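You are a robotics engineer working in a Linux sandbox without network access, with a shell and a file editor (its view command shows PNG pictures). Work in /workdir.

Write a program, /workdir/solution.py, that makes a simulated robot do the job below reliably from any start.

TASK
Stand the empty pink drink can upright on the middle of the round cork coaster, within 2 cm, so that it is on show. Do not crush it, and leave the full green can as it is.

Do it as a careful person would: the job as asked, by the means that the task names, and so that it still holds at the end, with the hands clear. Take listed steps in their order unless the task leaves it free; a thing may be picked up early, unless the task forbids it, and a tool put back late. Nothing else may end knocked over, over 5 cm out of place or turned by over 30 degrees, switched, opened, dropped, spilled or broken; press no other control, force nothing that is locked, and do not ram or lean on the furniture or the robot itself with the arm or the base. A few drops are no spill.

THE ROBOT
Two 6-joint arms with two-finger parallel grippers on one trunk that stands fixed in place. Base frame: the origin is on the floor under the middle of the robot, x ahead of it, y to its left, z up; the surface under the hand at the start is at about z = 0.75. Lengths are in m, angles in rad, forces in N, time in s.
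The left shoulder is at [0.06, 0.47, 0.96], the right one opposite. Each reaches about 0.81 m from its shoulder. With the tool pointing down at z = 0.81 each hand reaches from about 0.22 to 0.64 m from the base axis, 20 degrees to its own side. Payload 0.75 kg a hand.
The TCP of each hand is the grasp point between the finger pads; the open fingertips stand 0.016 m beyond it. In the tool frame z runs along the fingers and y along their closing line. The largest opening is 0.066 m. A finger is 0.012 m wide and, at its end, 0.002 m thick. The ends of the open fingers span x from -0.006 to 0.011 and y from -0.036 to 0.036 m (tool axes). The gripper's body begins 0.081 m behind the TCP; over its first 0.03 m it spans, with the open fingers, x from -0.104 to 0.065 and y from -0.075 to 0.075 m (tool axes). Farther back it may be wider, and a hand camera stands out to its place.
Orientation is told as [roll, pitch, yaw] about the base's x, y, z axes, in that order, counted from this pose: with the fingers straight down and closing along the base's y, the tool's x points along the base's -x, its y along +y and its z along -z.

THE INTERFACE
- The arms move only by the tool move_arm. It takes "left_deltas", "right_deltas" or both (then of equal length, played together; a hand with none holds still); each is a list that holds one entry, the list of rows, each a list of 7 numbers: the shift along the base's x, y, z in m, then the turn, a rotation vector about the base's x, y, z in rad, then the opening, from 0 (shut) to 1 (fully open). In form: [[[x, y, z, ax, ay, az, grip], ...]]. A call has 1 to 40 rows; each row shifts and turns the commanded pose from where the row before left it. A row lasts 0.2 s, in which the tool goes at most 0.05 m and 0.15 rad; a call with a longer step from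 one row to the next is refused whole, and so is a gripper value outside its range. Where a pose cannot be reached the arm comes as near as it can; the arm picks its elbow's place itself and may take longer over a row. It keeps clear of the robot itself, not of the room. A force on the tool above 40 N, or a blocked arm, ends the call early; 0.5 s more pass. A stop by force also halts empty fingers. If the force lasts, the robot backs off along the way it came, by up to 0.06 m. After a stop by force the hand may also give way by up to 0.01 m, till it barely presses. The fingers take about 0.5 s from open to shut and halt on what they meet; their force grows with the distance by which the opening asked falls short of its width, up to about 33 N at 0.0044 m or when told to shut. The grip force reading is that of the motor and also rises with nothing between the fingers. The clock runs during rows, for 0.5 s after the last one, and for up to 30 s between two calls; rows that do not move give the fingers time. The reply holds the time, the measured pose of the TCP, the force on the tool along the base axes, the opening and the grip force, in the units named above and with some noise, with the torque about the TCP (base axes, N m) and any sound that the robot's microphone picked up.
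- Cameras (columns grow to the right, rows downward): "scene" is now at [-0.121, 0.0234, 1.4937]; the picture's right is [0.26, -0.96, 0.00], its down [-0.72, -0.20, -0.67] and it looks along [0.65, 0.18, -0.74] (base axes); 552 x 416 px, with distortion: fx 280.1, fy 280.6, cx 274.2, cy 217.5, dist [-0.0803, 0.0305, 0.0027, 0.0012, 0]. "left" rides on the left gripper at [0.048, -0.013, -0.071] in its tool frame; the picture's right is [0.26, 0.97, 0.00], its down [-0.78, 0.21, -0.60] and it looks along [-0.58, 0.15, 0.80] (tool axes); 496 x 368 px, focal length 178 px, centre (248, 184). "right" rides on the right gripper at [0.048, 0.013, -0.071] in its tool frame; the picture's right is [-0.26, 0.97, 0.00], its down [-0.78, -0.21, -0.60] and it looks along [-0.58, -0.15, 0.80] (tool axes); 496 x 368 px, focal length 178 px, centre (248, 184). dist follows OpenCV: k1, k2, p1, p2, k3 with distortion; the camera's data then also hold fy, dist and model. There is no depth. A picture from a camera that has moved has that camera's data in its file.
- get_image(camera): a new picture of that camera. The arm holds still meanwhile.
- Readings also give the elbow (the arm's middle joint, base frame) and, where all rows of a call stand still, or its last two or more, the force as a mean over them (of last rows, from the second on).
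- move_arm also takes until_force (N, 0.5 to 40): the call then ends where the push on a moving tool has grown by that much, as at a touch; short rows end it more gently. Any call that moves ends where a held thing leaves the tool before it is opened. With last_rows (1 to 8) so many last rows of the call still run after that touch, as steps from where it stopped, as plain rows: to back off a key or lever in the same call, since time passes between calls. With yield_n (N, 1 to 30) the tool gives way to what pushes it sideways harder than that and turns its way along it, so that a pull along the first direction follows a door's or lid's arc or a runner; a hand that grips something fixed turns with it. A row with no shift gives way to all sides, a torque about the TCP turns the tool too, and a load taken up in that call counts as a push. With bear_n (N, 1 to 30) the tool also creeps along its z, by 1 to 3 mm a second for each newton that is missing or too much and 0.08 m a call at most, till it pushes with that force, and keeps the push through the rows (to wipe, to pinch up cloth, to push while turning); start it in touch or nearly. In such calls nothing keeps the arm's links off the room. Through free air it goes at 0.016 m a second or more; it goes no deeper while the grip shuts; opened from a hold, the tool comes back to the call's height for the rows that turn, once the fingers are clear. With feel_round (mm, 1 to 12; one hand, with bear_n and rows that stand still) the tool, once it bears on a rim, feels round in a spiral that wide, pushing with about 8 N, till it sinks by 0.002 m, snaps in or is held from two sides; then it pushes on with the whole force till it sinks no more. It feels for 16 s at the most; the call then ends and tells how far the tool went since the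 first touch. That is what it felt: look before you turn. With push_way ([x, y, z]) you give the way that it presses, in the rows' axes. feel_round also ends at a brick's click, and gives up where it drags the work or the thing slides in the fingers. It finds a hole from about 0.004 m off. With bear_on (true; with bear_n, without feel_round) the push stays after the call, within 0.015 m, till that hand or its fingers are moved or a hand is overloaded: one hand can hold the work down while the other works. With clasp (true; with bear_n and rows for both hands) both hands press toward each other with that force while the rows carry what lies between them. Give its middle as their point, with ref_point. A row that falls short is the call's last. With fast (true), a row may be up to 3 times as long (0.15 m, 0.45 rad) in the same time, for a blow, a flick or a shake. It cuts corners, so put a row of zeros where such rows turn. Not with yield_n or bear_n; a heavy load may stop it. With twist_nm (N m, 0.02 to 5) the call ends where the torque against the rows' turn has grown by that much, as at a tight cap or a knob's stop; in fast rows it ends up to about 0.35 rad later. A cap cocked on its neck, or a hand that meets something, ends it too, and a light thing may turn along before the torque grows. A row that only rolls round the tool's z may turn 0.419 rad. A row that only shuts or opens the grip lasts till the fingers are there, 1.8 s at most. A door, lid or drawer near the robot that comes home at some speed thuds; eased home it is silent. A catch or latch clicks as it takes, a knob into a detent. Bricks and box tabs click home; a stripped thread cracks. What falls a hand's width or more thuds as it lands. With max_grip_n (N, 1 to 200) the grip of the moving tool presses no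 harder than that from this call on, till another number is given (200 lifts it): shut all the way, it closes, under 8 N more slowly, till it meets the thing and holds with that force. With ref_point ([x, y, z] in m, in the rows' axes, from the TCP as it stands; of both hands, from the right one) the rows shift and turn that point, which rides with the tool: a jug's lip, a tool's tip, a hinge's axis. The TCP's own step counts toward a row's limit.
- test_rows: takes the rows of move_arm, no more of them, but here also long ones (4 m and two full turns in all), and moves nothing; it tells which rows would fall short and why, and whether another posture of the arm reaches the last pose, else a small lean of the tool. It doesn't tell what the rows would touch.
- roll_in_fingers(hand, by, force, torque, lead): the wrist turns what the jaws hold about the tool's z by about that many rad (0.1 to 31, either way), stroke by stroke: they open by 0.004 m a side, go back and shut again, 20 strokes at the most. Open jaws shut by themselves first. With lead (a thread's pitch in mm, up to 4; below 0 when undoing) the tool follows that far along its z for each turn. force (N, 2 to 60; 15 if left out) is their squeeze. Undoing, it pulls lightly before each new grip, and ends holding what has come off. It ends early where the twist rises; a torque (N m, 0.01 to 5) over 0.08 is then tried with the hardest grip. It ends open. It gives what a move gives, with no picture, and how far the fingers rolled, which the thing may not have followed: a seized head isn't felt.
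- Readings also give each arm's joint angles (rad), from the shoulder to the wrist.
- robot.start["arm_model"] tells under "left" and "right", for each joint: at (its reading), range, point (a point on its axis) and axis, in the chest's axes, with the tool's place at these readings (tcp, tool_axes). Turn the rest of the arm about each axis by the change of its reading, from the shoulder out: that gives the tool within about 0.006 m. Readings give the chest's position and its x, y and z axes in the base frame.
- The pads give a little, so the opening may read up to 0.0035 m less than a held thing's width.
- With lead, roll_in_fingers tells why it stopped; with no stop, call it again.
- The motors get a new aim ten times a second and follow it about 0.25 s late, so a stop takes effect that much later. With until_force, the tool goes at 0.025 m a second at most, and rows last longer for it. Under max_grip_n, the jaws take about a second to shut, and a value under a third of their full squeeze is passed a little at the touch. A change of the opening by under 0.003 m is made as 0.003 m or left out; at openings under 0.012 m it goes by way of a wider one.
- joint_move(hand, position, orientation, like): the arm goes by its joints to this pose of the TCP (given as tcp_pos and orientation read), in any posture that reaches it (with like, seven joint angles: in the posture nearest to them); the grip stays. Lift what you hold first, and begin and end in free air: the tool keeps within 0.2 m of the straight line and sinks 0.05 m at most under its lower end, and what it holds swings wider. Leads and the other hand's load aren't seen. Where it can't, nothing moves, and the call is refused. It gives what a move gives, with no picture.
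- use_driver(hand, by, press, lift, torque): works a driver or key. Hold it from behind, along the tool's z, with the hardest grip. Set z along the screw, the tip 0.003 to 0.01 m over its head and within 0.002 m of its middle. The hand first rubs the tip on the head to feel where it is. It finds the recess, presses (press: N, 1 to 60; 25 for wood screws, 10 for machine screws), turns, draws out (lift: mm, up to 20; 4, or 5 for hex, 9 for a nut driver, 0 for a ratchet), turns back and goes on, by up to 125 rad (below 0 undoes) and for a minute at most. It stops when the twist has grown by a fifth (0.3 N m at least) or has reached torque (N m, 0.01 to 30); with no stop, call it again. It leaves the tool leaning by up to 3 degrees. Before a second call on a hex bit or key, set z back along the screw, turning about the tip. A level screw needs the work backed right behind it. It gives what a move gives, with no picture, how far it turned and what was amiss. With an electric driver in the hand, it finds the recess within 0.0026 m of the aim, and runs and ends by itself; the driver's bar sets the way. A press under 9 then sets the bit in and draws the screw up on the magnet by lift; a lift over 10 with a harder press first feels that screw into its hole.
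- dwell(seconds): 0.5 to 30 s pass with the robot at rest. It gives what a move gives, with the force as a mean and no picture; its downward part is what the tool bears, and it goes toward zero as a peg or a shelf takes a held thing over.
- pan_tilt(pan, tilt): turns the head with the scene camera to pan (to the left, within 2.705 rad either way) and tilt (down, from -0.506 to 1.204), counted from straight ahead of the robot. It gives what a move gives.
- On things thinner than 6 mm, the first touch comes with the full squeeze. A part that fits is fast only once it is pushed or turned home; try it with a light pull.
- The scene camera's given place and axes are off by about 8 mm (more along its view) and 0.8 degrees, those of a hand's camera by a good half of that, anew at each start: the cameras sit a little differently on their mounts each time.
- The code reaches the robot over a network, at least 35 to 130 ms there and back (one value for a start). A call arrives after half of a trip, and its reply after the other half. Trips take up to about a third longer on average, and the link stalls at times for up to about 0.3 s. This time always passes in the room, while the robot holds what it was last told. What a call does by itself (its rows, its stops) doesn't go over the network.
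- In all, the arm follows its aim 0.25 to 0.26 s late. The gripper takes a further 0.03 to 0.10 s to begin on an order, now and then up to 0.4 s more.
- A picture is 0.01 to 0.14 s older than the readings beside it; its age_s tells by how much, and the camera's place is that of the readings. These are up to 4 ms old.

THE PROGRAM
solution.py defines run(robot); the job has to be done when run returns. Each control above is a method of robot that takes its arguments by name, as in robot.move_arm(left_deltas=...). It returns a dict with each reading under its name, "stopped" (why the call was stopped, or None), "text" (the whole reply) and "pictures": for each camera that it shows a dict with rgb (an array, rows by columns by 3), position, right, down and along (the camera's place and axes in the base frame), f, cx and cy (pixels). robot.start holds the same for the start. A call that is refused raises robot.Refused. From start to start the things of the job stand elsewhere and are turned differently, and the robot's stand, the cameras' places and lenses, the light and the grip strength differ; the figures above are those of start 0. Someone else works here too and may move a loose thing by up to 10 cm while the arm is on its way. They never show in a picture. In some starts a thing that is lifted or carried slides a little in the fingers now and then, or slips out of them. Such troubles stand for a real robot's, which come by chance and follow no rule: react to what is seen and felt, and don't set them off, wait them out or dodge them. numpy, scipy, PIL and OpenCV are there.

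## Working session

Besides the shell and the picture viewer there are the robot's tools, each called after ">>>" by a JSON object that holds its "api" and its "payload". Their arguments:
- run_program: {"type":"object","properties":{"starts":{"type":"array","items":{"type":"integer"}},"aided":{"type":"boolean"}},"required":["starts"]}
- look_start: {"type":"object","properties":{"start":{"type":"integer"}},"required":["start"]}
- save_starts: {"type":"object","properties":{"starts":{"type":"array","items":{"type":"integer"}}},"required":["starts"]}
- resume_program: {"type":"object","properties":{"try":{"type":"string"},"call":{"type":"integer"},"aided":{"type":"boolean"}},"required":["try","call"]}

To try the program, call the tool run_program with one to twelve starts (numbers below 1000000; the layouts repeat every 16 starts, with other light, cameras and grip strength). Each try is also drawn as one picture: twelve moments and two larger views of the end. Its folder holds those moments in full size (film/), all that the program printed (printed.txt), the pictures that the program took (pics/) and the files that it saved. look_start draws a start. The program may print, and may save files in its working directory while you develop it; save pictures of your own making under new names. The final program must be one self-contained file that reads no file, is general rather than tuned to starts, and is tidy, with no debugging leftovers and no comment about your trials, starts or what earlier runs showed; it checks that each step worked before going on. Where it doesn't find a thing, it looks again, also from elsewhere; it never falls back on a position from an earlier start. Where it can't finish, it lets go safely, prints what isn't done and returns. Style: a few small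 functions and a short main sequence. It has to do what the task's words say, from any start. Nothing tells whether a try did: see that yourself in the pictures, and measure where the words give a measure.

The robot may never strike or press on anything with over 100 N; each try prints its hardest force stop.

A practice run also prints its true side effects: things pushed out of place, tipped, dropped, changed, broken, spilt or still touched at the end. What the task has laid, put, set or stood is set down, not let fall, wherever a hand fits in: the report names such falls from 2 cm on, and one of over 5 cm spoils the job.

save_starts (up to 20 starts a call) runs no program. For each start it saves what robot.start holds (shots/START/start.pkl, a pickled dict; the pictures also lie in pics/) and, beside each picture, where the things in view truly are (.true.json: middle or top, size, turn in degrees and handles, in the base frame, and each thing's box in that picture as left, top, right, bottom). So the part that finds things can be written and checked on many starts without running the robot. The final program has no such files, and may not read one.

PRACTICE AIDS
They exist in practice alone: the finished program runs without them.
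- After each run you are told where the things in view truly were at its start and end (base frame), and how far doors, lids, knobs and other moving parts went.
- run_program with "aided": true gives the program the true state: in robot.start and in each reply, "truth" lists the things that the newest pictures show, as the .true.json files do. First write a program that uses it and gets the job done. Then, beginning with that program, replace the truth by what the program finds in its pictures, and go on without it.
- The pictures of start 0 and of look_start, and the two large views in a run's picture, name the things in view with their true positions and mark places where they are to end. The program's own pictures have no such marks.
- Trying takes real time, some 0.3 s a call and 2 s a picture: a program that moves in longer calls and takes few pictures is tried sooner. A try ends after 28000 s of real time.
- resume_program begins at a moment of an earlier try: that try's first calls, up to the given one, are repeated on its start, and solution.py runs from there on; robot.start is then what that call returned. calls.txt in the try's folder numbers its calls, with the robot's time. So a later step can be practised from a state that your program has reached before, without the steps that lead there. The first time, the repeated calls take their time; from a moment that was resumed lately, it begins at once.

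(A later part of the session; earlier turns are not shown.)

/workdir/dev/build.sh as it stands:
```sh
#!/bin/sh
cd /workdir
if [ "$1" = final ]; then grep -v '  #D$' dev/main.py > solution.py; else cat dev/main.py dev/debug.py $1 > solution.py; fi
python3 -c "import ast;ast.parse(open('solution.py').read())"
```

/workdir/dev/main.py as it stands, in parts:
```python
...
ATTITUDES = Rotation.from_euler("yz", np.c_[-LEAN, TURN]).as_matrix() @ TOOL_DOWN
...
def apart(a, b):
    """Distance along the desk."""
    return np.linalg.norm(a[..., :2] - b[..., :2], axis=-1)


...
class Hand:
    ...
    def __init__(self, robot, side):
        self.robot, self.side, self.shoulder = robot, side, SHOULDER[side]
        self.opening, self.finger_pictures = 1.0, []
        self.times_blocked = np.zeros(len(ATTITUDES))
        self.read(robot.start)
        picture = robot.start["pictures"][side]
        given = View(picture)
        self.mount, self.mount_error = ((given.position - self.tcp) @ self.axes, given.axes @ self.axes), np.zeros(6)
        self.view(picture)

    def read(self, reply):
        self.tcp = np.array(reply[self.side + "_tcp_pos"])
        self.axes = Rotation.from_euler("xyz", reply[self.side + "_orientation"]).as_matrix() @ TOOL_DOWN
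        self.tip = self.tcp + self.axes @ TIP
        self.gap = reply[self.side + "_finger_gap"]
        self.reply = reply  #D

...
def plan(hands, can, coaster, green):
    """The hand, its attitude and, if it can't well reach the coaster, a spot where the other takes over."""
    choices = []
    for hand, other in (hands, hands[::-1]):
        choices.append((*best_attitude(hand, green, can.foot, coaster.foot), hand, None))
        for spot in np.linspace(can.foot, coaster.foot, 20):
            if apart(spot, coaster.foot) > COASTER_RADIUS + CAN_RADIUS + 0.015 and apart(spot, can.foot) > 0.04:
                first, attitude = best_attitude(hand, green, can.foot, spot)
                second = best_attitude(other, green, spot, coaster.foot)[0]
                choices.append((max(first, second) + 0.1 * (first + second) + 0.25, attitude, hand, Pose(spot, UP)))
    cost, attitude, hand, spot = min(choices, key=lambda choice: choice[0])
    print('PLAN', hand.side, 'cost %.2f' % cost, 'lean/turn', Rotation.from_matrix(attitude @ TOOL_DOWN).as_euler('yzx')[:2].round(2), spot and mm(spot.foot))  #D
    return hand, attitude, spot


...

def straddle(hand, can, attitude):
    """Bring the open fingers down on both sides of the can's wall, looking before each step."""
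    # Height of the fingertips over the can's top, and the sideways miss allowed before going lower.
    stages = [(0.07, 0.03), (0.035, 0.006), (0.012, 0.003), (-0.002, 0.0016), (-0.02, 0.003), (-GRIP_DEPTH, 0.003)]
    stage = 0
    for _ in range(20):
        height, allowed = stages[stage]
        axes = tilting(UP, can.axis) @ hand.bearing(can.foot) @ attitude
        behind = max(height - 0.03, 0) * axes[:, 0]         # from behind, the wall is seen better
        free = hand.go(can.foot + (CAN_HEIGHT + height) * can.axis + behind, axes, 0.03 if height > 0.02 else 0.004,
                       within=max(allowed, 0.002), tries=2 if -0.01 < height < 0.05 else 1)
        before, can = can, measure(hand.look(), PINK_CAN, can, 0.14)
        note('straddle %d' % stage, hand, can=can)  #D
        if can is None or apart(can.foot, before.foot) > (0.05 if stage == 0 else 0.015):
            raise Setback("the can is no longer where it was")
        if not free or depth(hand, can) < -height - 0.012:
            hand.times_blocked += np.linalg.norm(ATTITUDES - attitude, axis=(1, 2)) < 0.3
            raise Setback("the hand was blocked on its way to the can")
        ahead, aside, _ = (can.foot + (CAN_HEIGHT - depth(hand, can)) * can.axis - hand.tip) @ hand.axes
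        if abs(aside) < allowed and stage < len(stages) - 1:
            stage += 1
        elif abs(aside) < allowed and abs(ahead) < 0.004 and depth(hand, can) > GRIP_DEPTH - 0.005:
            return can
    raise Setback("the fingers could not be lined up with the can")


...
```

View /tmp/m.png

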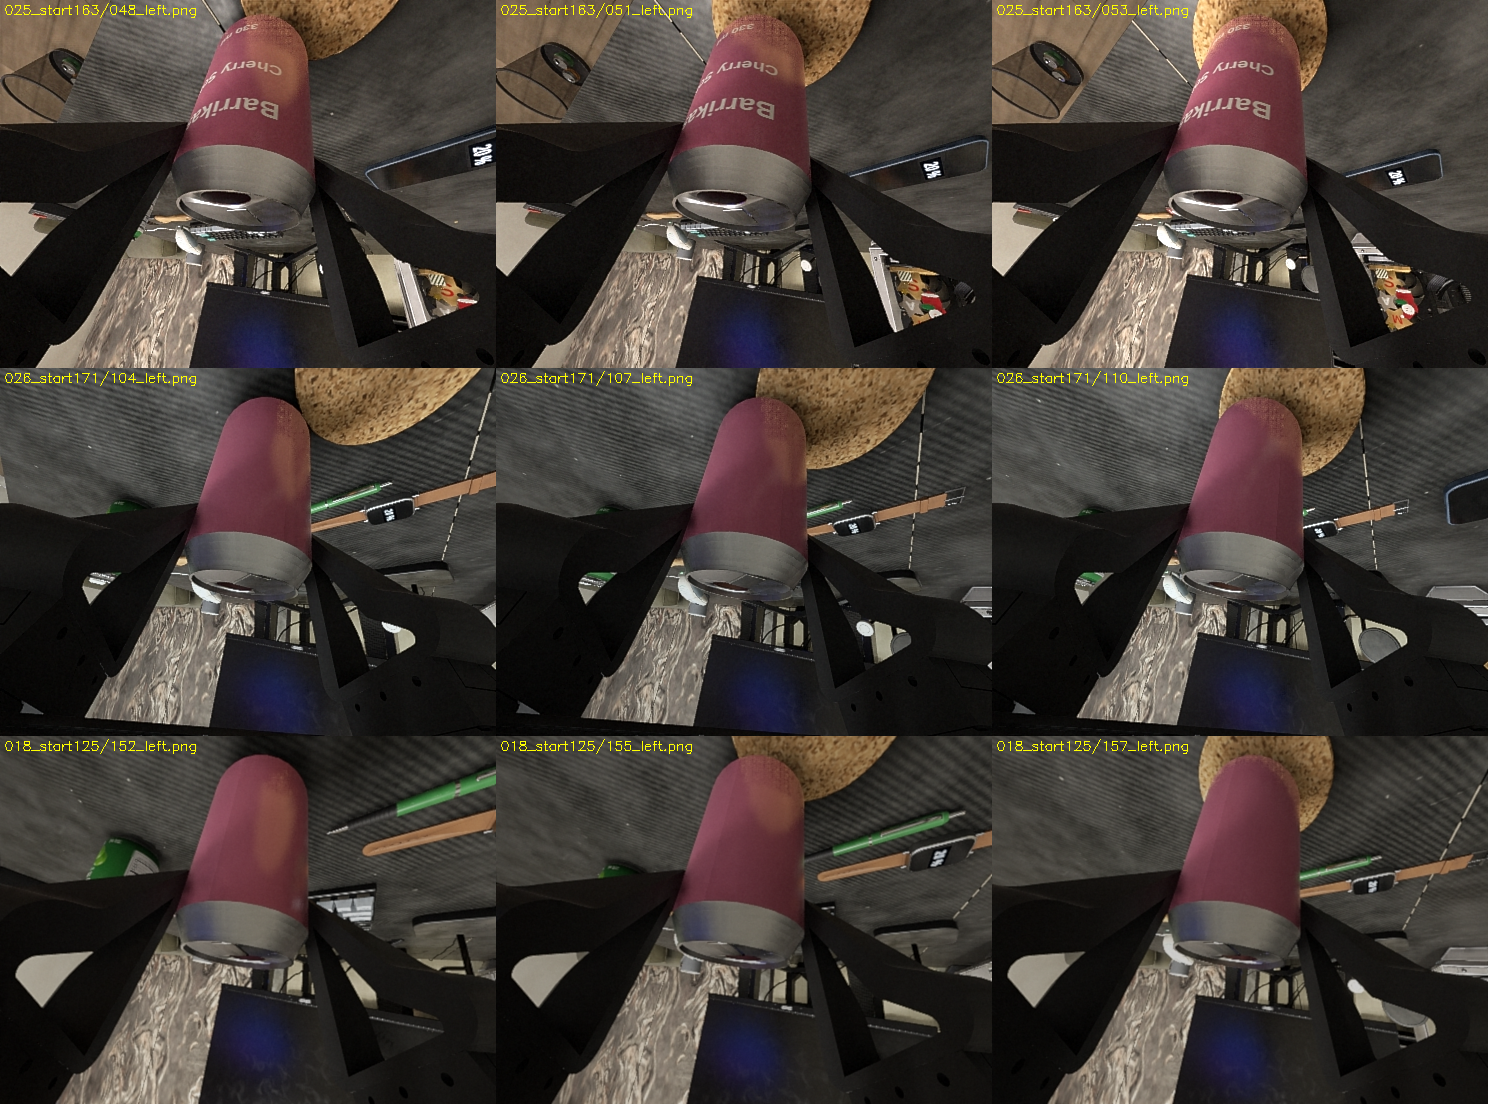

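```bash
cd /workdir && python3 - <<'EOF'
s=open('dev/main.py').read()
def rep(a,b):
    global s
    assert s.count(a)==1,a
    s=s.replace(a,b)
rep('''def straddle(hand, can, attitude):''','''def has_moved(hand, before, can, first_look):
    """Whether someone has moved the can. Head and hand see it somewhat apart, but alike each time."""
    if not first_look:
        return apart(can.foot, before.foot) > 0.015
    earlier, hand.disagreement = hand.disagreement, can.foot - before.foot
    return min(apart(can.foot, before.foot), apart(hand.disagreement, earlier)) > 0.025


def straddle(hand, can, attitude):''')
rep('''    for _ in range(20):
        height, allowed = stages[stage]''','''    for looks in range(20):
        height, allowed = stages[stage]''')
rep("if can is None or apart(can.foot, before.foot) > (0.05 if stage == 0 else 0.015):","if can is None or has_moved(hand, before, can, looks == 0):")
rep('''        self.times_blocked = np.zeros(len(ATTITUDES))
''','''        self.times_blocked, self.disagreement = np.zeros(len(ATTITUDES)), np.zeros(3)
''')
rep('''    cost, attitude, hand, spot = min(choices, key=lambda choice: choice[0])
''','''    _, attitude, hand, spot = min(choices, key=lambda choice: choice[0])
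    cost = _  #D
''')
open('dev/main.py','w').write(s)
EOF
python3 - <<'EOF'
import glob,re,numpy as np
a=[];b=[]
for f in sorted(glob.glob('/workdir/runs/01[58]*/log.txt')+glob.glob('/workdir/runs/02[56]*/log.txt')):
    prev=None
    for l in open(f):
        m=re.match(r'(survey|straddle \d) can=\[(\S+) (\S+) ',l)
        if m:
            p=np.array([float(m[2]),float(m[3])])
            if m[1]!='survey': (a if tag=='survey' else b).append(np.linalg.norm(p-prev))
            prev,tag=p,m[1]
print(np.sort(a).round(0));print(np.sort(b)[-25:].round(0))
EOF
dev/build.sh
```

```text
[ 2.  3.  3.  3.  4.  5.  5.  5.  6.  6.  6.  7.  7.  7.  7.  9. 10. 10.
 10. 12. 12. 12. 12. 13. 13. 13. 13. 13. 13. 14. 14. 15. 15. 15. 15. 15.
 15. 16. 17. 17. 18. 18. 19. 19. 20. 21. 22. 23. 25. 26. 27. 27. 29. 29.
 30. 71.]
[ 2.  2.  2.  2.  2.  3.  3.  3.  3.  3.  3.  3.  3.  3.  4.  5. 40. 55.
 58. 59. 59. 64. 85. 90. 97.]
```

>>> {"api": "run_program", "payload": {"starts": [109,122,203], "aided": true}}

```text
start 109: the program ran to its end; ended at 132 s after 116 calls; force stops 0; side effects: none; picture: runs/032_start109/film.png
truly, at the start (base frame, m): empty drink can middle [0.424, -0.131, 0.807], turned 67.0 degrees; coaster top [0.474, 0.087, 0.756], turned 12.0 degrees; drink can middle [0.514, -0.2, 0.807], turned -90.0 degrees; red usb stick middle [0.615, -0.126, 0.754], turned 45.0 degrees; earbud case lid middle [0.605, -0.05, 0.771], turned to -0.0 degrees (shut 0.0, open 105.0); paint brush middle [0.617, -0.265, 0.758], turned -99.0 degrees; earbud case middle [0.605, -0.05, 0.758], turned -98.0 degrees; coaster middle [0.474, 0.087, 0.753], turned 12.0 degrees; menu key middle [0.699, -0.186, 0.776], slid to -0.0 (shut 0.0, open 0.004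); second control key middle [0.698, -0.209, 0.776], slid to -0.0 (shut 0.0, open 0.004); function key middle [0.7, -0.162, 0.776], slid to -0.0 (shut 0.0, open 0.004); second alt key middle [0.701, -0.138, 0.776], slid to -0.0 (shut 0.0, open 0.004); second shift key middle [0.717, -0.196, 0.776], slid to -0.0 (shut 0.0, open 0.004); full-stop key middle [0.72, -0.141, 0.776], slid to -0.0 (shut 0.0, open 0.004); space bar middle [0.704, -0.067, 0.776], slid to -0.0 (shut 0.0, open 0.004); comma key middle [0.72, -0.122, 0.776], slid to -0.0 (shut 0.0, open 0.004)
truly, at the end (base frame, m): empty drink can middle [0.475, 0.087, 0.813], turned 86.0 degrees; socket block switch middle [0.378, -0.6, 0.791], turned to 7.0 degrees (shut -7.0, open 7.0); drink can middle [0.514, -0.2, 0.807], turned -90.0 degrees; mouse dock plug middle [0.534, -0.6, 0.805], turned -90.0 degrees; mouse dock lead middle [0.603, -0.507, 0.763]; blue phone middle [0.622, 0.355, 0.754], turned 11.0 degrees; paint brush middle [0.617, -0.265, 0.758], turned -99.0 degrees; desk lamp middle [0.546, 0.742, 0.955], turned 85.0 degrees
truly, parts that move: earbud case lid turns from 0 (shut) to 105 (open) degrees: -0 at the start, -0 to -0 on the way, -0 at the end; menu key slides from 0 (shut) to 4 (open) mm: -0 at the start, -0 to -0 on the way, -0 at the end; second control key slides from 0 (shut) to 4 (open) mm: -0 at the start, -0 to -0 on the way, -0 at the end; function key slides from 0 (shut) to 4 (open) mm: -0 at the start, -0 to -0 on the way, -0 at the end; second alt key slides from 0 (shut) to 4 (open) mm: -0 at the start, -0 to -0 on the way, -0 at the end; second shift key slides from 0 (shut) to 4 (open) mm: -0 at the start, -0 to -0 on the way, -0 at the end; full-stop key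 slides from 0 (shut) to 4 (open) mm: -0 at the start, -0 to -0 on the way, -0 at the end; space bar slides from 0 (shut) to 4 (open) mm: -0 at the start, -0 to -0 on the way, -0 at the end
PLAN right cost 0.55 lean/turn [-0.2  0. ] [428.7 -3.9 750.0]
PLAN left cost 0.25 lean/turn [-0.25  0.  ] None
SETBACK the can is no longer where it was
PLAN left cost 0.25 lean/turn [-0.25  0.  ] None
The pink can stands on the middle of the coaster.

start 122: the program ran to its end; ended at 89 s after 71 calls; force stops 0; side effects: none; picture: runs/032_start122/film.png
truly, at the start (base frame, m): empty drink can middle [0.556, -0.103, 0.807], turned 77.0 degrees; coaster top [0.43, 0.061, 0.756], turned 35.0 degrees; drink can middle [0.467, -0.25, 0.807], turned -90.0 degrees; coaster middle [0.43, 0.061, 0.753], turned 35.0 degrees; red usb stick middle [0.665, -0.176, 0.754], turned 45.0 degrees; paint brush middle [0.667, -0.315, 0.758], turned -99.0 degrees; earbud case lid middle [0.655, -0.1, 0.771], turned to -0.0 degrees (shut 0.0, open 105.0); earbud case middle [0.655, -0.1, 0.758], turned -98.0 degrees; second control key middle [0.748, -0.259, 0.776], slid to -0.0 (shut 0.0, open 0.004); menu key middle [0.749, -0.236, 0.776], slid to -0.0 (shut 0.0, open 0.004); function key middle [0.75, -0.212, 0.776], slid to -0.0 (shut 0.0, open 0.004); second alt key middle [0.751, -0.188, 0.776], slid to -0.0 (shut 0.0, open 0.004); pen middle [0.633, 0.05, 0.755], turned -88.0 degrees; second shift key middle [0.767, -0.246, 0.776], slid to -0.0 (shut 0.0, open 0.004); slash key middle [0.769, -0.21, 0.776], slid to -0.0 (shut 0.0, open 0.004); full-stop key middle [0.77, -0.191, 0.776], slid to -0.0 (shut 0.0, open 0.004)
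truly, at the end (base frame, m): empty drink can middle [0.429, 0.061, 0.813], turned 99.0 degrees; coaster top [0.43, 0.061, 0.756], turned 35.0 degrees; drink can middle [0.467, -0.25, 0.807], turned -90.0 degrees; socket block switch middle [0.428, -0.65, 0.791], turned to 7.0 degrees (shut -7.0, open 7.0); desk lamp middle [0.596, 0.692, 0.955], turned 85.0 degrees; mouse dock plug middle [0.584, -0.65, 0.805], turned -90.0 degrees; coaster middle [0.43, 0.061, 0.753], turned 35.0 degrees
truly, parts that move: earbud case lid turns from 0 (shut) to 105 (open) degrees: -0 at the start, -0 to -0 on the way, -0 at the end; second control key slides from 0 (shut) to 4 (open) mm: -0 at the start, -0 to -0 on the way, -0 at the end; menu key slides from 0 (shut) to 4 (open) mm: -0 at the start, -0 to -0 on the way, -0 at the end; function key slides from 0 (shut) to 4 (open) mm: -0 at the start, -0 to -0 on the way, -0 at the end; second alt key slides from 0 (shut) to 4 (open) mm: -0 at the start, -0 to -0 on the way, -0 at the end; second shift key slides from 0 (shut) to 4 (open) mm: -0 at the start, -0 to -0 on the way, -0 at the end; slash key slides from 0 (shut) to 4 (open) mm: -0 at the start, -0 to -0 on the way, -0 at the end; full-stop key slides from 0 (shut) to 4 (open) mm: -0 at the start, -0 to -0 on the way, -0 at the end
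PLAN right cost 0.50 lean/turn [-0.5  0. ] None
SETBACK the can is no longer where it was
PLAN right cost 0.50 lean/turn [-0.5  0. ] None
The pink can stands on the middle of the coaster.

start 203: the program ran to its end; ended at 89 s after 77 calls; force stops 0; side effects: none; picture: runs/032_start203/film.png
truly, at the start (base frame, m): empty drink can middle [0.477, -0.102, 0.807], turned 23.0 degrees; coaster top [0.482, 0.076, 0.756], turned 76.0 degrees; drink can middle [0.465, -0.235, 0.807], turned -90.0 degrees; coaster middle [0.482, 0.076, 0.753], turned 76.0 degrees; pen middle [0.583, 0.0, 0.755], turned -88.0 degrees; buckle watch strap middle [0.623, 0.118, 0.752], turned to 0.9 degrees (shut -20.0, open 75.0); smart watch middle [0.625, 0.065, 0.755], turned 2.0 degrees; earbud case lid middle [0.605, -0.15, 0.771], turned to -0.0 degrees (shut 0.0, open 105.0); earbud case middle [0.605, -0.15, 0.758], turned -98.0 degrees; long watch strap middle [0.627, 0.0, 0.752], turned to 0.8 degrees (shut -20.0, open 75.0); blue phone middle [0.622, 0.255, 0.754], turned 11.0 degrees; red usb stick middle [0.615, -0.226, 0.754], turned 45.0 degrees; paint brush middle [0.617, -0.365, 0.758], turned -99.0 degrees
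truly, at the end (base frame, m): empty drink can middle [0.48, 0.077, 0.813], turned 30.0 degrees; drink can middle [0.465, -0.235, 0.807], turned -90.0 degrees; desk lamp middle [0.546, 0.642, 0.955], turned 85.0 degrees; socket block switch middle [0.378, -0.7, 0.791], turned to 7.0 degrees (shut -7.0, open 7.0); blue pencil middle [0.629, 0.549, 0.819], turned -86.0 degrees; yellow pencil middle [0.642, 0.548, 0.828], turned -86.0 degrees; paint brush middle [0.617, -0.365, 0.758], turned -99.0 degrees; pen pot middle [0.628, 0.535, 0.799], turned -90.0 degrees; mouse dock plug middle [0.534, -0.7, 0.805], turned -90.0 degrees
truly, parts that move: buckle watch strap turns from -20 (shut) to 75 (open) degrees: 0.9 at the start, 0.9 to 0.9 on the way, 0.9 at the end; earbud case lid turns from 0 (shut) to 105 (open) degrees: -0 at the start, -0 to -0 on the way, -0 at the end; long watch strap turns from -20 (shut) to 75 (open) degrees: 0.8 at the start, 0.8 to 0.8 on the way, 0.8 at the end; socket block switch turns from -7 (shut) to 7 (open) degrees: 7 at the start, 7 to 7 on the way, 7 at the end; space bar slides from 0 (shut) to 4 (open) mm: -0 at the start, -0 to -0 on the way, -0 at the end; alt key slides from 0 (shut) to 4 (open) mm: -0 at the start, -0 to -0 on the way, -0 at the end; second alt key slides from 0 (shut) to 4 (open) mm: -0 at the start, -0 to -0 on the way, -0 at the end; system key slides from 0 (shut) to 4 (open) mm: -0 at the start, -0 to -0 on the way, -0 at the end
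PLAN right cost 0.92 lean/turn [-0.3  0. ] [481.3 -33.7 750.0]
SETBACK the can is no longer where it was
PLAN left cost 0.73 lean/turn [-0.55  0.  ] None
The pink can stands on the middle of the coaster.
```

```bash
cd /workdir && cp dev/main.py dev/main_v5.py && dev/build.sh final && grep -c "#D" solution.py; awk 'length>120' solution.py; md5sum solution.py
```

```text
0
3a92be9f0af8aeedf960f2e2947475a9  solution.py
```

>>> {"api": "run_program", "payload": {"starts": [1008,1009,1010,1011,1012,1013,1014,1015], "aided": false}}

```text
start 1008: the program ran to its end; ended at 127 s after 109 calls; force stops 0; side effects: none; picture: runs/033_start1008/film.png
truly, at the start (base frame, m): empty drink can middle [0.374, -0.145, 0.807], turned -16.0 degrees; coaster top [0.361, 0.087, 0.756], turned 117.0 degrees; drink can middle [0.415, -0.25, 0.807], turned -90.0 degrees; coaster middle [0.361, 0.087, 0.753], turned 117.0 degrees; earbud case lid middle [0.555, -0.15, 0.771], turned to -0.0 degrees (shut 0.0, open 105.0); earbud case middle [0.555, -0.15, 0.758], turned -98.0 degrees; red usb stick middle [0.565, -0.226, 0.754], turned 45.0 degrees; pen middle [0.533, 0.0, 0.755], turned -88.0 degrees; long watch strap middle [0.577, 0.0, 0.752], turned to 0.8 degrees (shut -20.0, open 75.0); space bar middle [0.654, -0.167, 0.776], slid to -0.0 (shut 0.0, open 0.004); paint brush middle [0.567, -0.365, 0.758], turned -99.0 degrees; second alt key middle [0.651, -0.238, 0.776], slid to -0.0 (shut 0.0, open 0.004); buckle watch strap middle [0.573, 0.118, 0.752], turned to 0.9 degrees (shut -20.0, open 75.0); function key middle [0.65, -0.262, 0.776], slid to -0.0 (shut 0.0, open 0.004); alt key middle [0.657, -0.095, 0.776], slid to -0.0 (shut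 0.0, open 0.004); smart watch middle [0.575, 0.065, 0.755], turned 2.0 degrees
truly, at the end (base frame, m): empty drink can middle [0.36, 0.087, 0.813], turned -1.0 degrees; drink can middle [0.415, -0.25, 0.807], turned -90.0 degrees; desk lamp middle [0.496, 0.642, 0.955], turned 85.0 degrees; blue pencil middle [0.579, 0.549, 0.819], turned -86.0 degrees; socket block switch middle [0.328, -0.7, 0.791], turned to 7.0 degrees (shut -7.0, open 7.0); yellow pencil middle [0.592, 0.548, 0.828], turned -86.0 degrees; paint brush middle [0.567, -0.365, 0.758], turned -99.0 degrees; pen pot middle [0.578, 0.535, 0.799], turned -90.0 degrees; blue phone middle [0.572, 0.255, 0.754], turned 11.0 degrees; mouse dock plug middle [0.484, -0.7, 0.805], turned -90.0 degrees; coaster middle [0.361, 0.087, 0.753], turned 117.0 degrees; mouse dock lead middle [0.553, -0.607, 0.763]; red usb stick middle [0.565, -0.226, 0.754], turned 45.0 degrees; second control key middle [0.648, -0.309, 0.776], slid to -0.0 (shut 0.0, open 0.004); earbud case lid middle [0.555, -0.15, 0.771], turned to -0.0 degrees (shut 0.0, open 105.0)
truly, parts that move: earbud case lid turns from 0 (shut) to 105 (open) degrees: -0 at the start, -0 to -0 on the way, -0 at the end; long watch strap turns from -20 (shut) to 75 (open) degrees: 0.8 at the start, 0.8 to 0.8 on the way, 0.8 at the end; space bar slides from 0 (shut) to 4 (open) mm: -0 at the start, -0 to -0 on the way, -0 at the end; second alt key slides from 0 (shut) to 4 (open) mm: -0 at the start, -0 to -0 on the way, -0 at the end; buckle watch strap turns from -20 (shut) to 75 (open) degrees: 0.9 at the start, 0.9 to 0.9 on the way, 0.9 at the end; function key slides from 0 (shut) to 4 (open) mm: -0 at the start, -0 to -0 on the way,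 -0 at the end; alt key slides from 0 (shut) to 4 (open) mm: -0 at the start, -0 to -0 on the way, -0 at the end; socket block switch turns from -7 (shut) to 7 (open) degrees: 7 at the start, 7 to 7 on the way, 7 at the end
The pink can stands on the middle of the coaster.

start 1009: the program ran to its end; ended at 65 s after 59 calls; force stops 0; side effects: none; picture: runs/033_start1009/film.png
truly, at the start (base frame, m): empty drink can middle [0.5, 0.104, 0.807], turned -74.0 degrees; coaster top [0.438, 0.246, 0.756], turned -86.0 degrees; socket block switch middle [0.378, -0.7, 0.791], turned to 7.0 degrees (shut -7.0, open 7.0); mouse dock plug middle [0.534, -0.7, 0.805], turned -90.0 degrees; mouse dock lead middle [0.603, -0.607, 0.763]; coaster middle [0.438, 0.246, 0.753], turned -86.0 degrees; paint brush middle [0.617, -0.365, 0.758], turned -99.0 degrees; desk lamp middle [0.546, 0.642, 0.955], turned 85.0 degrees; blue phone middle [0.622, 0.255, 0.754], turned 11.0 degrees; blue pencil middle [0.629, 0.549, 0.819], turned -86.0 degrees; yellow pencil middle [0.642, 0.548, 0.828], turned -86.0 degrees; pen pot middle [0.628, 0.535, 0.799], turned -90.0 degrees; white computer mouse middle [0.749, -0.409, 0.802], turned -97.0 degrees; secondary mouse button middle [0.775, -0.428, 0.821], slid to -0.0 (shut 0.0, open 0.001); mouse charging dock middle [0.74, -0.415, 0.771], turned -97.0 degrees
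truly, at the end (base frame, m): empty drink can middle [0.438, 0.247, 0.813], turned -68.0 degrees; coaster top [0.438, 0.246, 0.756], turned -86.0 degrees; coaster middle [0.438, 0.246, 0.753], turned -86.0 degrees; desk lamp middle [0.546, 0.642, 0.955], turned 85.0 degrees; drink can middle [0.465, -0.145, 0.807], turned -90.0 degrees; socket block switch middle [0.378, -0.7, 0.791], turned to 7.0 degrees (shut -7.0, open 7.0); paint brush middle [0.617, -0.365, 0.758], turned -99.0 degrees; blue pencil middle [0.629, 0.549, 0.819], turned -86.0 degrees; yellow pencil middle [0.642, 0.548, 0.828], turned -86.0 degrees; pen pot middle [0.628, 0.535, 0.799], turned -90.0 degrees; mouse dock plug middle [0.534, -0.7, 0.805], turned -90.0 degrees; blue phone middle [0.622, 0.255, 0.754], turned 11.0 degrees; mouse dock lead middle [0.603, -0.607, 0.763]; red usb stick middle [0.615, -0.226, 0.754], turned 45.0 degrees
truly, parts that move: socket block switch turns from -7 (shut) to 7 (open) degrees: 7 at the start, 7 to 7 on the way, 7 at the end; secondary mouse button slides from 0 (shut) to 1 (open) mm: -0 at the start, -0 to -0 on the way, -0 at the end; long watch strap turns from -20 (shut) to 75 (open) degrees: 0.8 at the start, 0.8 to 0.8 on the way, 0.8 at the end; control key slides from 0 (shut) to 4 (open) mm: -0 at the start, -0 to -0 on the way, -0 at the end; earbud case lid turns from 0 (shut) to 105 (open) degrees: -0 at the start, -0 to -0 on the way, -0 at the end; system key slides from 0 (shut) to 4 (open) mm: -0 at the start, -0 to -0 on the way, -0 at the end; shift key slides from 0 (shut) to 4 (open) mm: -0 at the start, -0 to -0 on the way, -0 at the end; alt key slides from 0 (shut) to 4 (open) mm: -0 at the start, -0 to -0 on the way, -0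 at the end
The pink can stands on the middle of the coaster.

start 1010: the program ran to its end; ended at 87 s after 80 calls; force stops 0; side effects: none; picture: runs/033_start1010/film.png
truly, at the start (base frame, m): empty drink can middle [0.385, -0.016, 0.807], turned -168.0 degrees; coaster top [0.382, 0.246, 0.756], turned -22.0 degrees; coaster middle [0.382, 0.246, 0.753], turned -22.0 degrees; drink can middle [0.415, -0.202, 0.807], turned -90.0 degrees; blue phone middle [0.572, 0.255, 0.754], turned 11.0 degrees; desk lamp middle [0.496, 0.642, 0.955], turned 85.0 degrees; pen pot middle [0.578, 0.535, 0.799], turned -90.0 degrees; pen middle [0.533, 0.0, 0.755], turned -88.0 degrees; buckle watch strap middle [0.573, 0.118, 0.752], turned to 0.9 degrees (shut -20.0, open 75.0); earbud case lid middle [0.555, -0.15, 0.771], turned to -0.0 degrees (shut 0.0, open 105.0); long watch strap middle [0.577, 0.0, 0.752], turned to 0.8 degrees (shut -20.0, open 75.0); earbud case middle [0.555, -0.15, 0.758], turned -98.0 degrees; smart watch middle [0.575, 0.065, 0.755], turned 2.0 degrees; desk lamp switch middle [0.436, 0.69, 0.772], slid to -0.0 (shut 0.0, open 0.002)
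truly, at the end (base frame, m): empty drink can middle [0.378, 0.247, 0.813], turned -135.0 degrees; drink can middle [0.415, -0.202, 0.807], turned -90.0 degrees; coaster middle [0.38, 0.245, 0.753], turned -21.0 degrees; desk lamp middle [0.496, 0.642, 0.955], turned 85.0 degrees; paint brush middle [0.567, -0.365, 0.758], turned -99.0 degrees; socket block switch middle [0.328, -0.7, 0.791], turned to 7.0 degrees (shut -7.0, open 7.0); blue pencil middle [0.579, 0.549, 0.819], turned -86.0 degrees; yellow pencil middle [0.592, 0.548, 0.828], turned -86.0 degrees; pen pot middle [0.578, 0.535, 0.799], turned -90.0 degrees; blue phone middle [0.572, 0.255, 0.754], turned 11.0 degrees; red usb stick middle [0.565, -0.226, 0.754], turned 45.0 degrees; mouse dock plug middle [0.484, -0.7, 0.805], turned -90.0 degrees; mouse dock lead middle [0.553, -0.607, 0.763]; earbud case lid middle [0.555, -0.15, 0.771], turned to -0.0 degrees (shut 0.0, open 105.0); second control key middle [0.648, -0.309, 0.776], slid to -0.0 (shut 0.0, open 0.004); earbud case middle [0.555, -0.15, 0.758], turned -98.0 degrees
truly, parts that move: buckle watch strap turns from -20 (shut) to 75 (open) degrees: 0.9 at the start, 0.9 to 0.9 on the way, 0.9 at the end; earbud case lid turns from 0 (shut) to 105 (open) degrees: -0 at the start, -0 to -0 on the way, -0 at the end; long watch strap turns from -20 (shut) to 75 (open) degrees: 0.8 at the start, 0.8 to 0.8 on the way, 0.8 at the end; desk lamp switch slides from 0 (shut) to 2 (open) mm: -0 at the start, -0 to -0 on the way, -0 at the end; second control key slides from 0 (shut) to 4 (open) mm: -0 at the start, -0 to -0 on the way, -0 at the end; menu key slides from 0 (shut) to 4 (open) mm: -0 at the start, -0 to -0 on the way, -0 at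 the end; socket block switch turns from -7 (shut) to 7 (open) degrees: 7 at the start, 7 to 7 on the way, 7 at the end; control key slides from 0 (shut) to 4 (open) mm: -0 at the start, -0 to -0 on the way, -0 at the end
The pink can stands on the middle of the coaster.

start 1011: the program ran to its end; ended at 137 s after 118 calls; force stops 0; side effects: none; picture: runs/033_start1011/film.png
truly, at the start (base frame, m): empty drink can middle [0.436, -0.056, 0.807], turned -117.0 degrees; coaster top [0.337, 0.192, 0.756], turned 129.0 degrees; coaster middle [0.337, 0.192, 0.753], turned 129.0 degrees; blue phone middle [0.572, 0.255, 0.754], turned 11.0 degrees; drink can middle [0.415, -0.184, 0.807], turned -90.0 degrees; buckle watch strap middle [0.573, 0.118, 0.752], turned to 0.9 degrees (shut -20.0, open 75.0); smart watch middle [0.575, 0.065, 0.755], turned 2.0 degrees; pen middle [0.533, 0.0, 0.755], turned -88.0 degrees; blue pencil middle [0.579, 0.549, 0.819], turned -86.0 degrees; yellow pencil middle [0.592, 0.548, 0.828], turned -86.0 degrees; pen pot middle [0.578, 0.535, 0.799], turned -90.0 degrees; long watch strap middle [0.577, 0.0, 0.752], turned to 0.8 degrees (shut -20.0, open 75.0); desk lamp middle [0.496, 0.642, 0.955], turned 85.0 degrees; earbud case lid middle [0.555, -0.15, 0.771], turned to -0.0 degrees (shut 0.0, open 105.0); earbud case middle [0.555, -0.15, 0.758], turned -98.0 degrees
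truly, at the end (base frame, m): empty drink can middle [0.336, 0.192, 0.813], turned -101.0 degrees; drink can middle [0.415, -0.184, 0.807], turned -90.0 degrees; desk lamp middle [0.496, 0.642, 0.955], turned 85.0 degrees; coaster middle [0.337, 0.191, 0.753], turned 129.0 degrees; yellow pencil middle [0.592, 0.548, 0.828], turned -86.0 degrees; pen pot middle [0.578, 0.535, 0.799], turned -90.0 degrees; paint brush middle [0.567, -0.365, 0.758], turned -99.0 degrees; socket block switch middle [0.328, -0.7, 0.791], turned to 7.0 degrees (shut -7.0, open 7.0); blue phone middle [0.572, 0.255, 0.754], turned 11.0 degrees; red usb stick middle [0.565, -0.226, 0.754], turned 45.0 degrees; mouse dock plug middle [0.484, -0.7, 0.805], turned -90.0 degrees; mouse dock lead middle [0.553, -0.607, 0.763]; earbud case lid middle [0.555, -0.15, 0.771], turned to -0.0 degrees (shut 0.0, open 105.0); second control key middle [0.648, -0.309, 0.776], slid to -0.0 (shut 0.0, open 0.004)
truly, parts that move: buckle watch strap turns from -20 (shut) to 75 (open) degrees: 0.9 at the start, 0.9 to 0.9 on the way, 0.9 at the end; long watch strap turns from -20 (shut) to 75 (open) degrees: 0.8 at the start, 0.8 to 0.8 on the way, 0.8 at the end; earbud case lid turns from 0 (shut) to 105 (open) degrees: -0 at the start, -0 to -0 on the way, -0 at the end; desk lamp switch slides from 0 (shut) to 2 (open) mm: -0 at the start, -0 to -0 on the way, -0 at the end; socket block switch turns from -7 (shut) to 7 (open) degrees: 7 at the start, 7 to 7 on the way, 7 at the end; control key slides from 0 (shut) to 4 (open) mm: -0 at the start, -0 to -0 on the way, -0 at the end; system key slides from 0 (shut) to 4 (open) mm: -0 at the start, -0 to -0 on the way, -0 at the end; alt key slides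 from 0 (shut) to 4 (open) mm: -0 at the start, -0 to -0 on the way, -0 at the end
The pink can stands on the middle of the coaster.

start 1012: the program ran to its end; ended at 76 s after 70 calls; force stops 0; side effects: none; picture: runs/033_start1012/film.png
truly, at the start (base frame, m): empty drink can middle [0.31, 0.147, 0.807], turned -73.0 degrees; coaster top [0.45, 0.295, 0.756], turned 93.0 degrees; drink can middle [0.415, -0.066, 0.807], turned -90.0 degrees; pen middle [0.533, 0.1, 0.755], turned -88.0 degrees; earbud case lid middle [0.555, -0.05, 0.771], turned to -0.0 degrees (shut 0.0, open 105.0); earbud case middle [0.555, -0.05, 0.758], turned -98.0 degrees; desk lamp middle [0.496, 0.742, 0.955], turned 85.0 degrees; coaster middle [0.45, 0.295, 0.753], turned 93.0 degrees; long watch strap middle [0.577, 0.1, 0.752], turned to 0.8 degrees (shut -20.0, open 75.0); red usb stick middle [0.565, -0.126, 0.754], turned 45.0 degrees; blue pencil middle [0.579, 0.649, 0.819], turned -86.0 degrees; yellow pencil middle [0.592, 0.648, 0.828], turned -86.0 degrees; smart watch middle [0.575, 0.165, 0.755], turned 2.0 degrees; pen pot middle [0.578, 0.635, 0.799], turned -90.0 degrees; blue phone middle [0.572, 0.355, 0.754], turned 11.0 degrees; buckle watch strap middle [0.573, 0.218, 0.752], turned to 0.9 degrees (shut -20.0, open 75.0)
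truly, at the end (base frame, m): empty drink can middle [0.453, 0.296, 0.813], turned -48.0 degrees; coaster top [0.449, 0.296, 0.756], turned 92.0 degrees; socket block switch middle [0.328, -0.6, 0.791], turned to 7.0 degrees (shut -7.0, open 7.0); coaster middle [0.449, 0.296, 0.753], turned 92.0 degrees; mouse dock plug middle [0.484, -0.6, 0.805], turned -90.0 degrees; mouse dock lead middle [0.553, -0.507, 0.763]; blue phone middle [0.572, 0.355, 0.754], turned 11.0 degrees; paint brush middle [0.567, -0.265, 0.758], turned -99.0 degrees; drink can middle [0.415, -0.066, 0.807], turned -90.0 degrees; desk lamp middle [0.496, 0.742, 0.955], turned 85.0 degrees; buckle watch strap middle [0.573, 0.218, 0.752], turned to 0.9 degrees (shut -20.0, open 75.0); pen pot middle [0.578, 0.635, 0.799], turned -90.0 degrees
truly, parts that move: earbud case lid turns from 0 (shut) to 105 (open) degrees: -0 at the start, -0 to -0 on the way, -0 at the end; long watch strap turns from -20 (shut) to 75 (open) degrees: 0.8 at the start, 0.8 to 0.8 on the way, 0.8 at the end; buckle watch strap turns from -20 (shut) to 75 (open) degrees: 0.9 at the start, 0.9 to 0.9 on the way, 0.9 at the end; alt key slides from 0 (shut) to 4 (open) mm: -0 at the start, -0 to -0 on the way, -0 at the end; system key slides from 0 (shut) to 4 (open) mm: -0 at the start, -0 to -0 on the way, -0 at the end; control key slides from 0 (shut) to 4 (open) mm: -0 at the start, -0 to -0 on the way, -0 at the end; socket block switch turns from -7 (shut) to 7 (open) degrees: 7 at the start, 7 to 7 on the way, 7 at the end; shift key slides from 0 (shut) to 4 (open) mm: -0 at the start, -0 to -0 on the way, -0 at the end
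The pink can stands on the middle of the coaster.

start 1013: the program ran to its end; ended at 146 s after 134 calls; force stops 0; side effects: none; picture: runs/033_start1013/film.png
truly, at the start (base frame, m): empty drink can middle [0.486, -0.107, 0.807], turned 105.0 degrees; coaster top [0.435, 0.193, 0.756], turned 19.0 degrees; drink can middle [0.396, -0.2, 0.807], turned -90.0 degrees; coaster middle [0.435, 0.193, 0.753], turned 19.0 degrees; blue phone middle [0.622, 0.355, 0.754], turned 11.0 degrees; buckle watch strap middle [0.623, 0.218, 0.752], turned to 0.9 degrees (shut -20.0, open 75.0); earbud case lid middle [0.605, -0.05, 0.771], turned to -0.0 degrees (shut 0.0, open 105.0); smart watch middle [0.625, 0.165, 0.755], turned 2.0 degrees; pen middle [0.583, 0.1, 0.755], turned -88.0 degrees; earbud case middle [0.605, -0.05, 0.758], turned -98.0 degrees; red usb stick middle [0.615, -0.126, 0.754], turned 45.0 degrees; long watch strap middle [0.627, 0.1, 0.752], turned to 0.8 degrees (shut -20.0, open 75.0); paint brush middle [0.617, -0.265, 0.758], turned -99.0 degrees; second alt key middle [0.701, -0.138, 0.776], slid to -0.0 (shut 0.0, open 0.004); function key middle [0.7, -0.162, 0.776], slid to -0.0 (shut 0.0, open 0.004); space bar middle [0.704, -0.067, 0.776], slid to -0.0 (shut 0.0, open 0.004)
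truly, at the end (base frame, m): empty drink can middle [0.434, 0.194, 0.813], turned 148.0 degrees; drink can middle [0.396, -0.2, 0.807], turned -90.0 degrees; socket block switch middle [0.378, -0.6, 0.791], turned to 7.0 degrees (shut -7.0, open 7.0); coaster middle [0.435, 0.193, 0.753], turned 19.0 degrees; mouse dock plug middle [0.534, -0.6, 0.805], turned -90.0 degrees; blue phone middle [0.622, 0.355, 0.754], turned 11.0 degrees; mouse dock lead middle [0.603, -0.507, 0.763]; paint brush middle [0.617, -0.265, 0.758], turned -99.0 degrees; desk lamp middle [0.546, 0.742, 0.955], turned 85.0 degrees
truly, parts that move: buckle watch strap turns from -20 (shut) to 75 (open) degrees: 0.9 at the start, 0.9 to 0.9 on the way, 0.9 at the end; earbud case lid turns from 0 (shut) to 105 (open) degrees: -0 at the start, -0 to -0 on the way, -0 at the end; long watch strap turns from -20 (shut) to 75 (open) degrees: 0.8 at the start, 0.8 to 0.8 on the way, 0.8 at the end; second alt key slides from 0 (shut) to 4 (open) mm: -0 at the start, -0 to -0 on the way, -0 at the end; function key slides from 0 (shut) to 4 (open) mm: -0 at the start, -0 to -0 on the way, -0 at the end; space bar slides from 0 (shut) to 4 (open) mm: -0 at the start, -0 to -0 on the way, -0 at the end; menu key slides from 0 (shut) to 4 (open) mm: -0 at the start, -0 to -0 on the way, -0 at the end; second control key slides from 0 (shut) to 4 (open) mm: -0 at the start, -0 to -0 on the way, -0 at the end
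The pink can stands on the middle of the coaster.

start 1014: the program ran to its end; ended at 82 s after 71 calls; force stops 0; side effects: none; picture: runs/033_start1014/film.png
truly, at the start (base frame, m): empty drink can middle [0.485, 0.065, 0.807], turned 57.0 degrees; coaster top [0.439, 0.213, 0.756], turned -24.0 degrees; drink can middle [0.465, -0.153, 0.807], turned -90.0 degrees; coaster middle [0.439, 0.213, 0.753], turned -24.0 degrees; blue phone middle [0.622, 0.305, 0.754], turned 11.0 degrees; earbud case lid middle [0.605, -0.1, 0.771], turned to -0.0 degrees (shut 0.0, open 105.0); pen middle [0.583, 0.05, 0.755], turned -88.0 degrees; earbud case middle [0.605, -0.1, 0.758], turned -98.0 degrees; buckle watch strap middle [0.623, 0.168, 0.752], turned to 0.9 degrees (shut -20.0, open 75.0); blue pencil middle [0.629, 0.599, 0.819], turned -86.0 degrees; desk lamp middle [0.546, 0.692, 0.955], turned 85.0 degrees; pen pot middle [0.628, 0.585, 0.799], turned -90.0 degrees; smart watch middle [0.625, 0.115, 0.755], turned 2.0 degrees; long watch strap middle [0.627, 0.05, 0.752], turned to 0.8 degrees (shut -20.0, open 75.0)
truly, at the end (base frame, m): empty drink can middle [0.441, 0.212, 0.813], turned 71.0 degrees; coaster top [0.439, 0.213, 0.756], turned -24.0 degrees; socket block switch middle [0.378, -0.65, 0.791], turned to 7.0 degrees (shut -7.0, open 7.0); coaster middle [0.439, 0.213, 0.753], turned -24.0 degrees; drink can middle [0.465, -0.153, 0.807], turned -90.0 degrees; desk lamp middle [0.546, 0.692, 0.955], turned 85.0 degrees; mouse dock plug middle [0.534, -0.65, 0.805], turned -90.0 degrees; paint brush middle [0.617, -0.315, 0.758], turned -99.0 degrees; mouse dock lead middle [0.603, -0.557, 0.763];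 blue phone middle [0.622, 0.305, 0.754], turned 11.0 degrees; blue pencil middle [0.629, 0.599, 0.819], turned -86.0 degrees; yellow pencil middle [0.642, 0.598, 0.828], turned -86.0 degrees; pen pot middle [0.628, 0.585, 0.799], turned -90.0 degrees
truly, parts that move: earbud case lid turns from 0 (shut) to 105 (open) degrees: -0 at the start, -0 to -0 on the way, -0 at the end; buckle watch strap turns from -20 (shut) to 75 (open) degrees: 0.9 at the start, 0.9 to 0.9 on the way, 0.9 at the end; long watch strap turns from -20 (shut) to 75 (open) degrees: 0.8 at the start, 0.8 to 0.8 on the way, 0.8 at the end; socket block switch turns from -7 (shut) to 7 (open) degrees: 7 at the start, 7 to 7 on the way, 7 at the end; control key slides from 0 (shut) to 4 (open) mm: -0 at the start, -0 to -0 on the way, -0 at the end; system key slides from 0 (shut) to 4 (open) mm: -0 at the start, -0 to -0 on the way, -0 at the end; alt key slides from 0 (shut) to 4 (open) mm: -0 at the start, -0 to -0 on the way, -0 at the end; shift key slides from 0 (shut) to 4 (open) mm: -0 at the start, -0 to -0 on the way, -0 at the end
The pink can stands on the middle of the coaster.

start 1015: the program ran to its end; ended at 62 s after 57 calls; force stops 0; side effects: none; picture: runs/033_start1015/film.png
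truly, at the start (base frame, m): empty drink can middle [0.382, -0.254, 0.807], turned -22.0 degrees; coaster top [0.445, -0.095, 0.756], turned 178.0 degrees; drink can middle [0.415, -0.352, 0.807], turned -90.0 degrees; coaster middle [0.445, -0.095, 0.753], turned 178.0 degrees; paint brush middle [0.567, -0.365, 0.758], turned -99.0 degrees; pen middle [0.533, 0.0, 0.755], turned -88.0 degrees; long watch strap middle [0.577, 0.0, 0.752], turned to 0.8 degrees (shut -20.0, open 75.0); earbud case lid middle [0.555, -0.15, 0.771], turned to -0.0 degrees (shut 0.0, open 105.0); red usb stick middle [0.565, -0.226, 0.754], turned 45.0 degrees; smart watch middle [0.575, 0.065, 0.755], turned 2.0 degrees; second control key middle [0.648, -0.309, 0.776], slid to -0.0 (shut 0.0, open 0.004); earbud case middle [0.555, -0.15, 0.758], turned -98.0 degrees; mouse dock lead middle [0.553, -0.607, 0.763]; menu key middle [0.649, -0.286, 0.776], slid to -0.0 (shut 0.0, open 0.004); socket block switch middle [0.328, -0.7, 0.791], turned to 7.0 degrees (shut -7.0, open 7.0); buckle watch strap middle [0.573, 0.118, 0.752], turned to 0.9 degrees (shut -20.0, open 75.0)
truly, at the end (base frame, m): empty drink can middle [0.445, -0.096, 0.813], turned -10.0 degrees; drink can middle [0.415, -0.352, 0.807], turned -90.0 degrees; desk lamp middle [0.496, 0.642, 0.955], turned 85.0 degrees; blue pencil middle [0.579, 0.549, 0.819], turned -86.0 degrees; yellow pencil middle [0.592, 0.548, 0.828], turned -86.0 degrees; paint brush middle [0.567, -0.365, 0.758], turned -99.0 degrees; pen pot middle [0.578, 0.535, 0.799], turned -90.0 degrees; socket block switch middle [0.328, -0.7, 0.791], turned to 7.0 degrees (shut -7.0, open 7.0); blue phone middle [0.572, 0.255, 0.754],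 turned 11.0 degrees; red usb stick middle [0.565, -0.226, 0.754], turned 45.0 degrees; mouse dock plug middle [0.484, -0.7, 0.805], turned -90.0 degrees; mouse dock lead middle [0.553, -0.607, 0.763]; coaster middle [0.445, -0.095, 0.753], turned 178.0 degrees; earbud case lid middle [0.555, -0.15, 0.771], turned to -0.0 degrees (shut 0.0, open 105.0); second control key middle [0.648, -0.309, 0.776], slid to -0.0 (shut 0.0, open 0.004); earbud case middle [0.555, -0.15, 0.758], turned -98.0 degrees
truly, parts that move: long watch strap turns from -20 (shut) to 75 (open) degrees: 0.8 at the start, 0.8 to 0.8 on the way, 0.8 at the end; earbud case lid turns from 0 (shut) to 105 (open) degrees: -0 at the start, -0 to -0 on the way, -0 at the end; second control key slides from 0 (shut) to 4 (open) mm: -0 at the start, -0 to -0 on the way, -0 at the end; menu key slides from 0 (shut) to 4 (open) mm: -0 at the start, -0 to -0 on the way, -0 at the end; socket block switch turns from -7 (shut) to 7 (open) degrees: 7 at the start, 7 to 7 on the way, 7 at the end; buckle watch strap turns from -20 (shut) to 75 (open) degrees: 0.9 at the start, 0.9 to 0.9 on the way, 0.9 at the end; function key slides from 0 (shut) to 4 (open) mm: -0 at the start, -0 to -0 on the way, -0 at the end; second alt key slides from 0 (shut) to 4 (open) mm: -0 at the start, -0 to -0 on the way, -0 at the end
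The pink can stands on the middle of the coaster.
```

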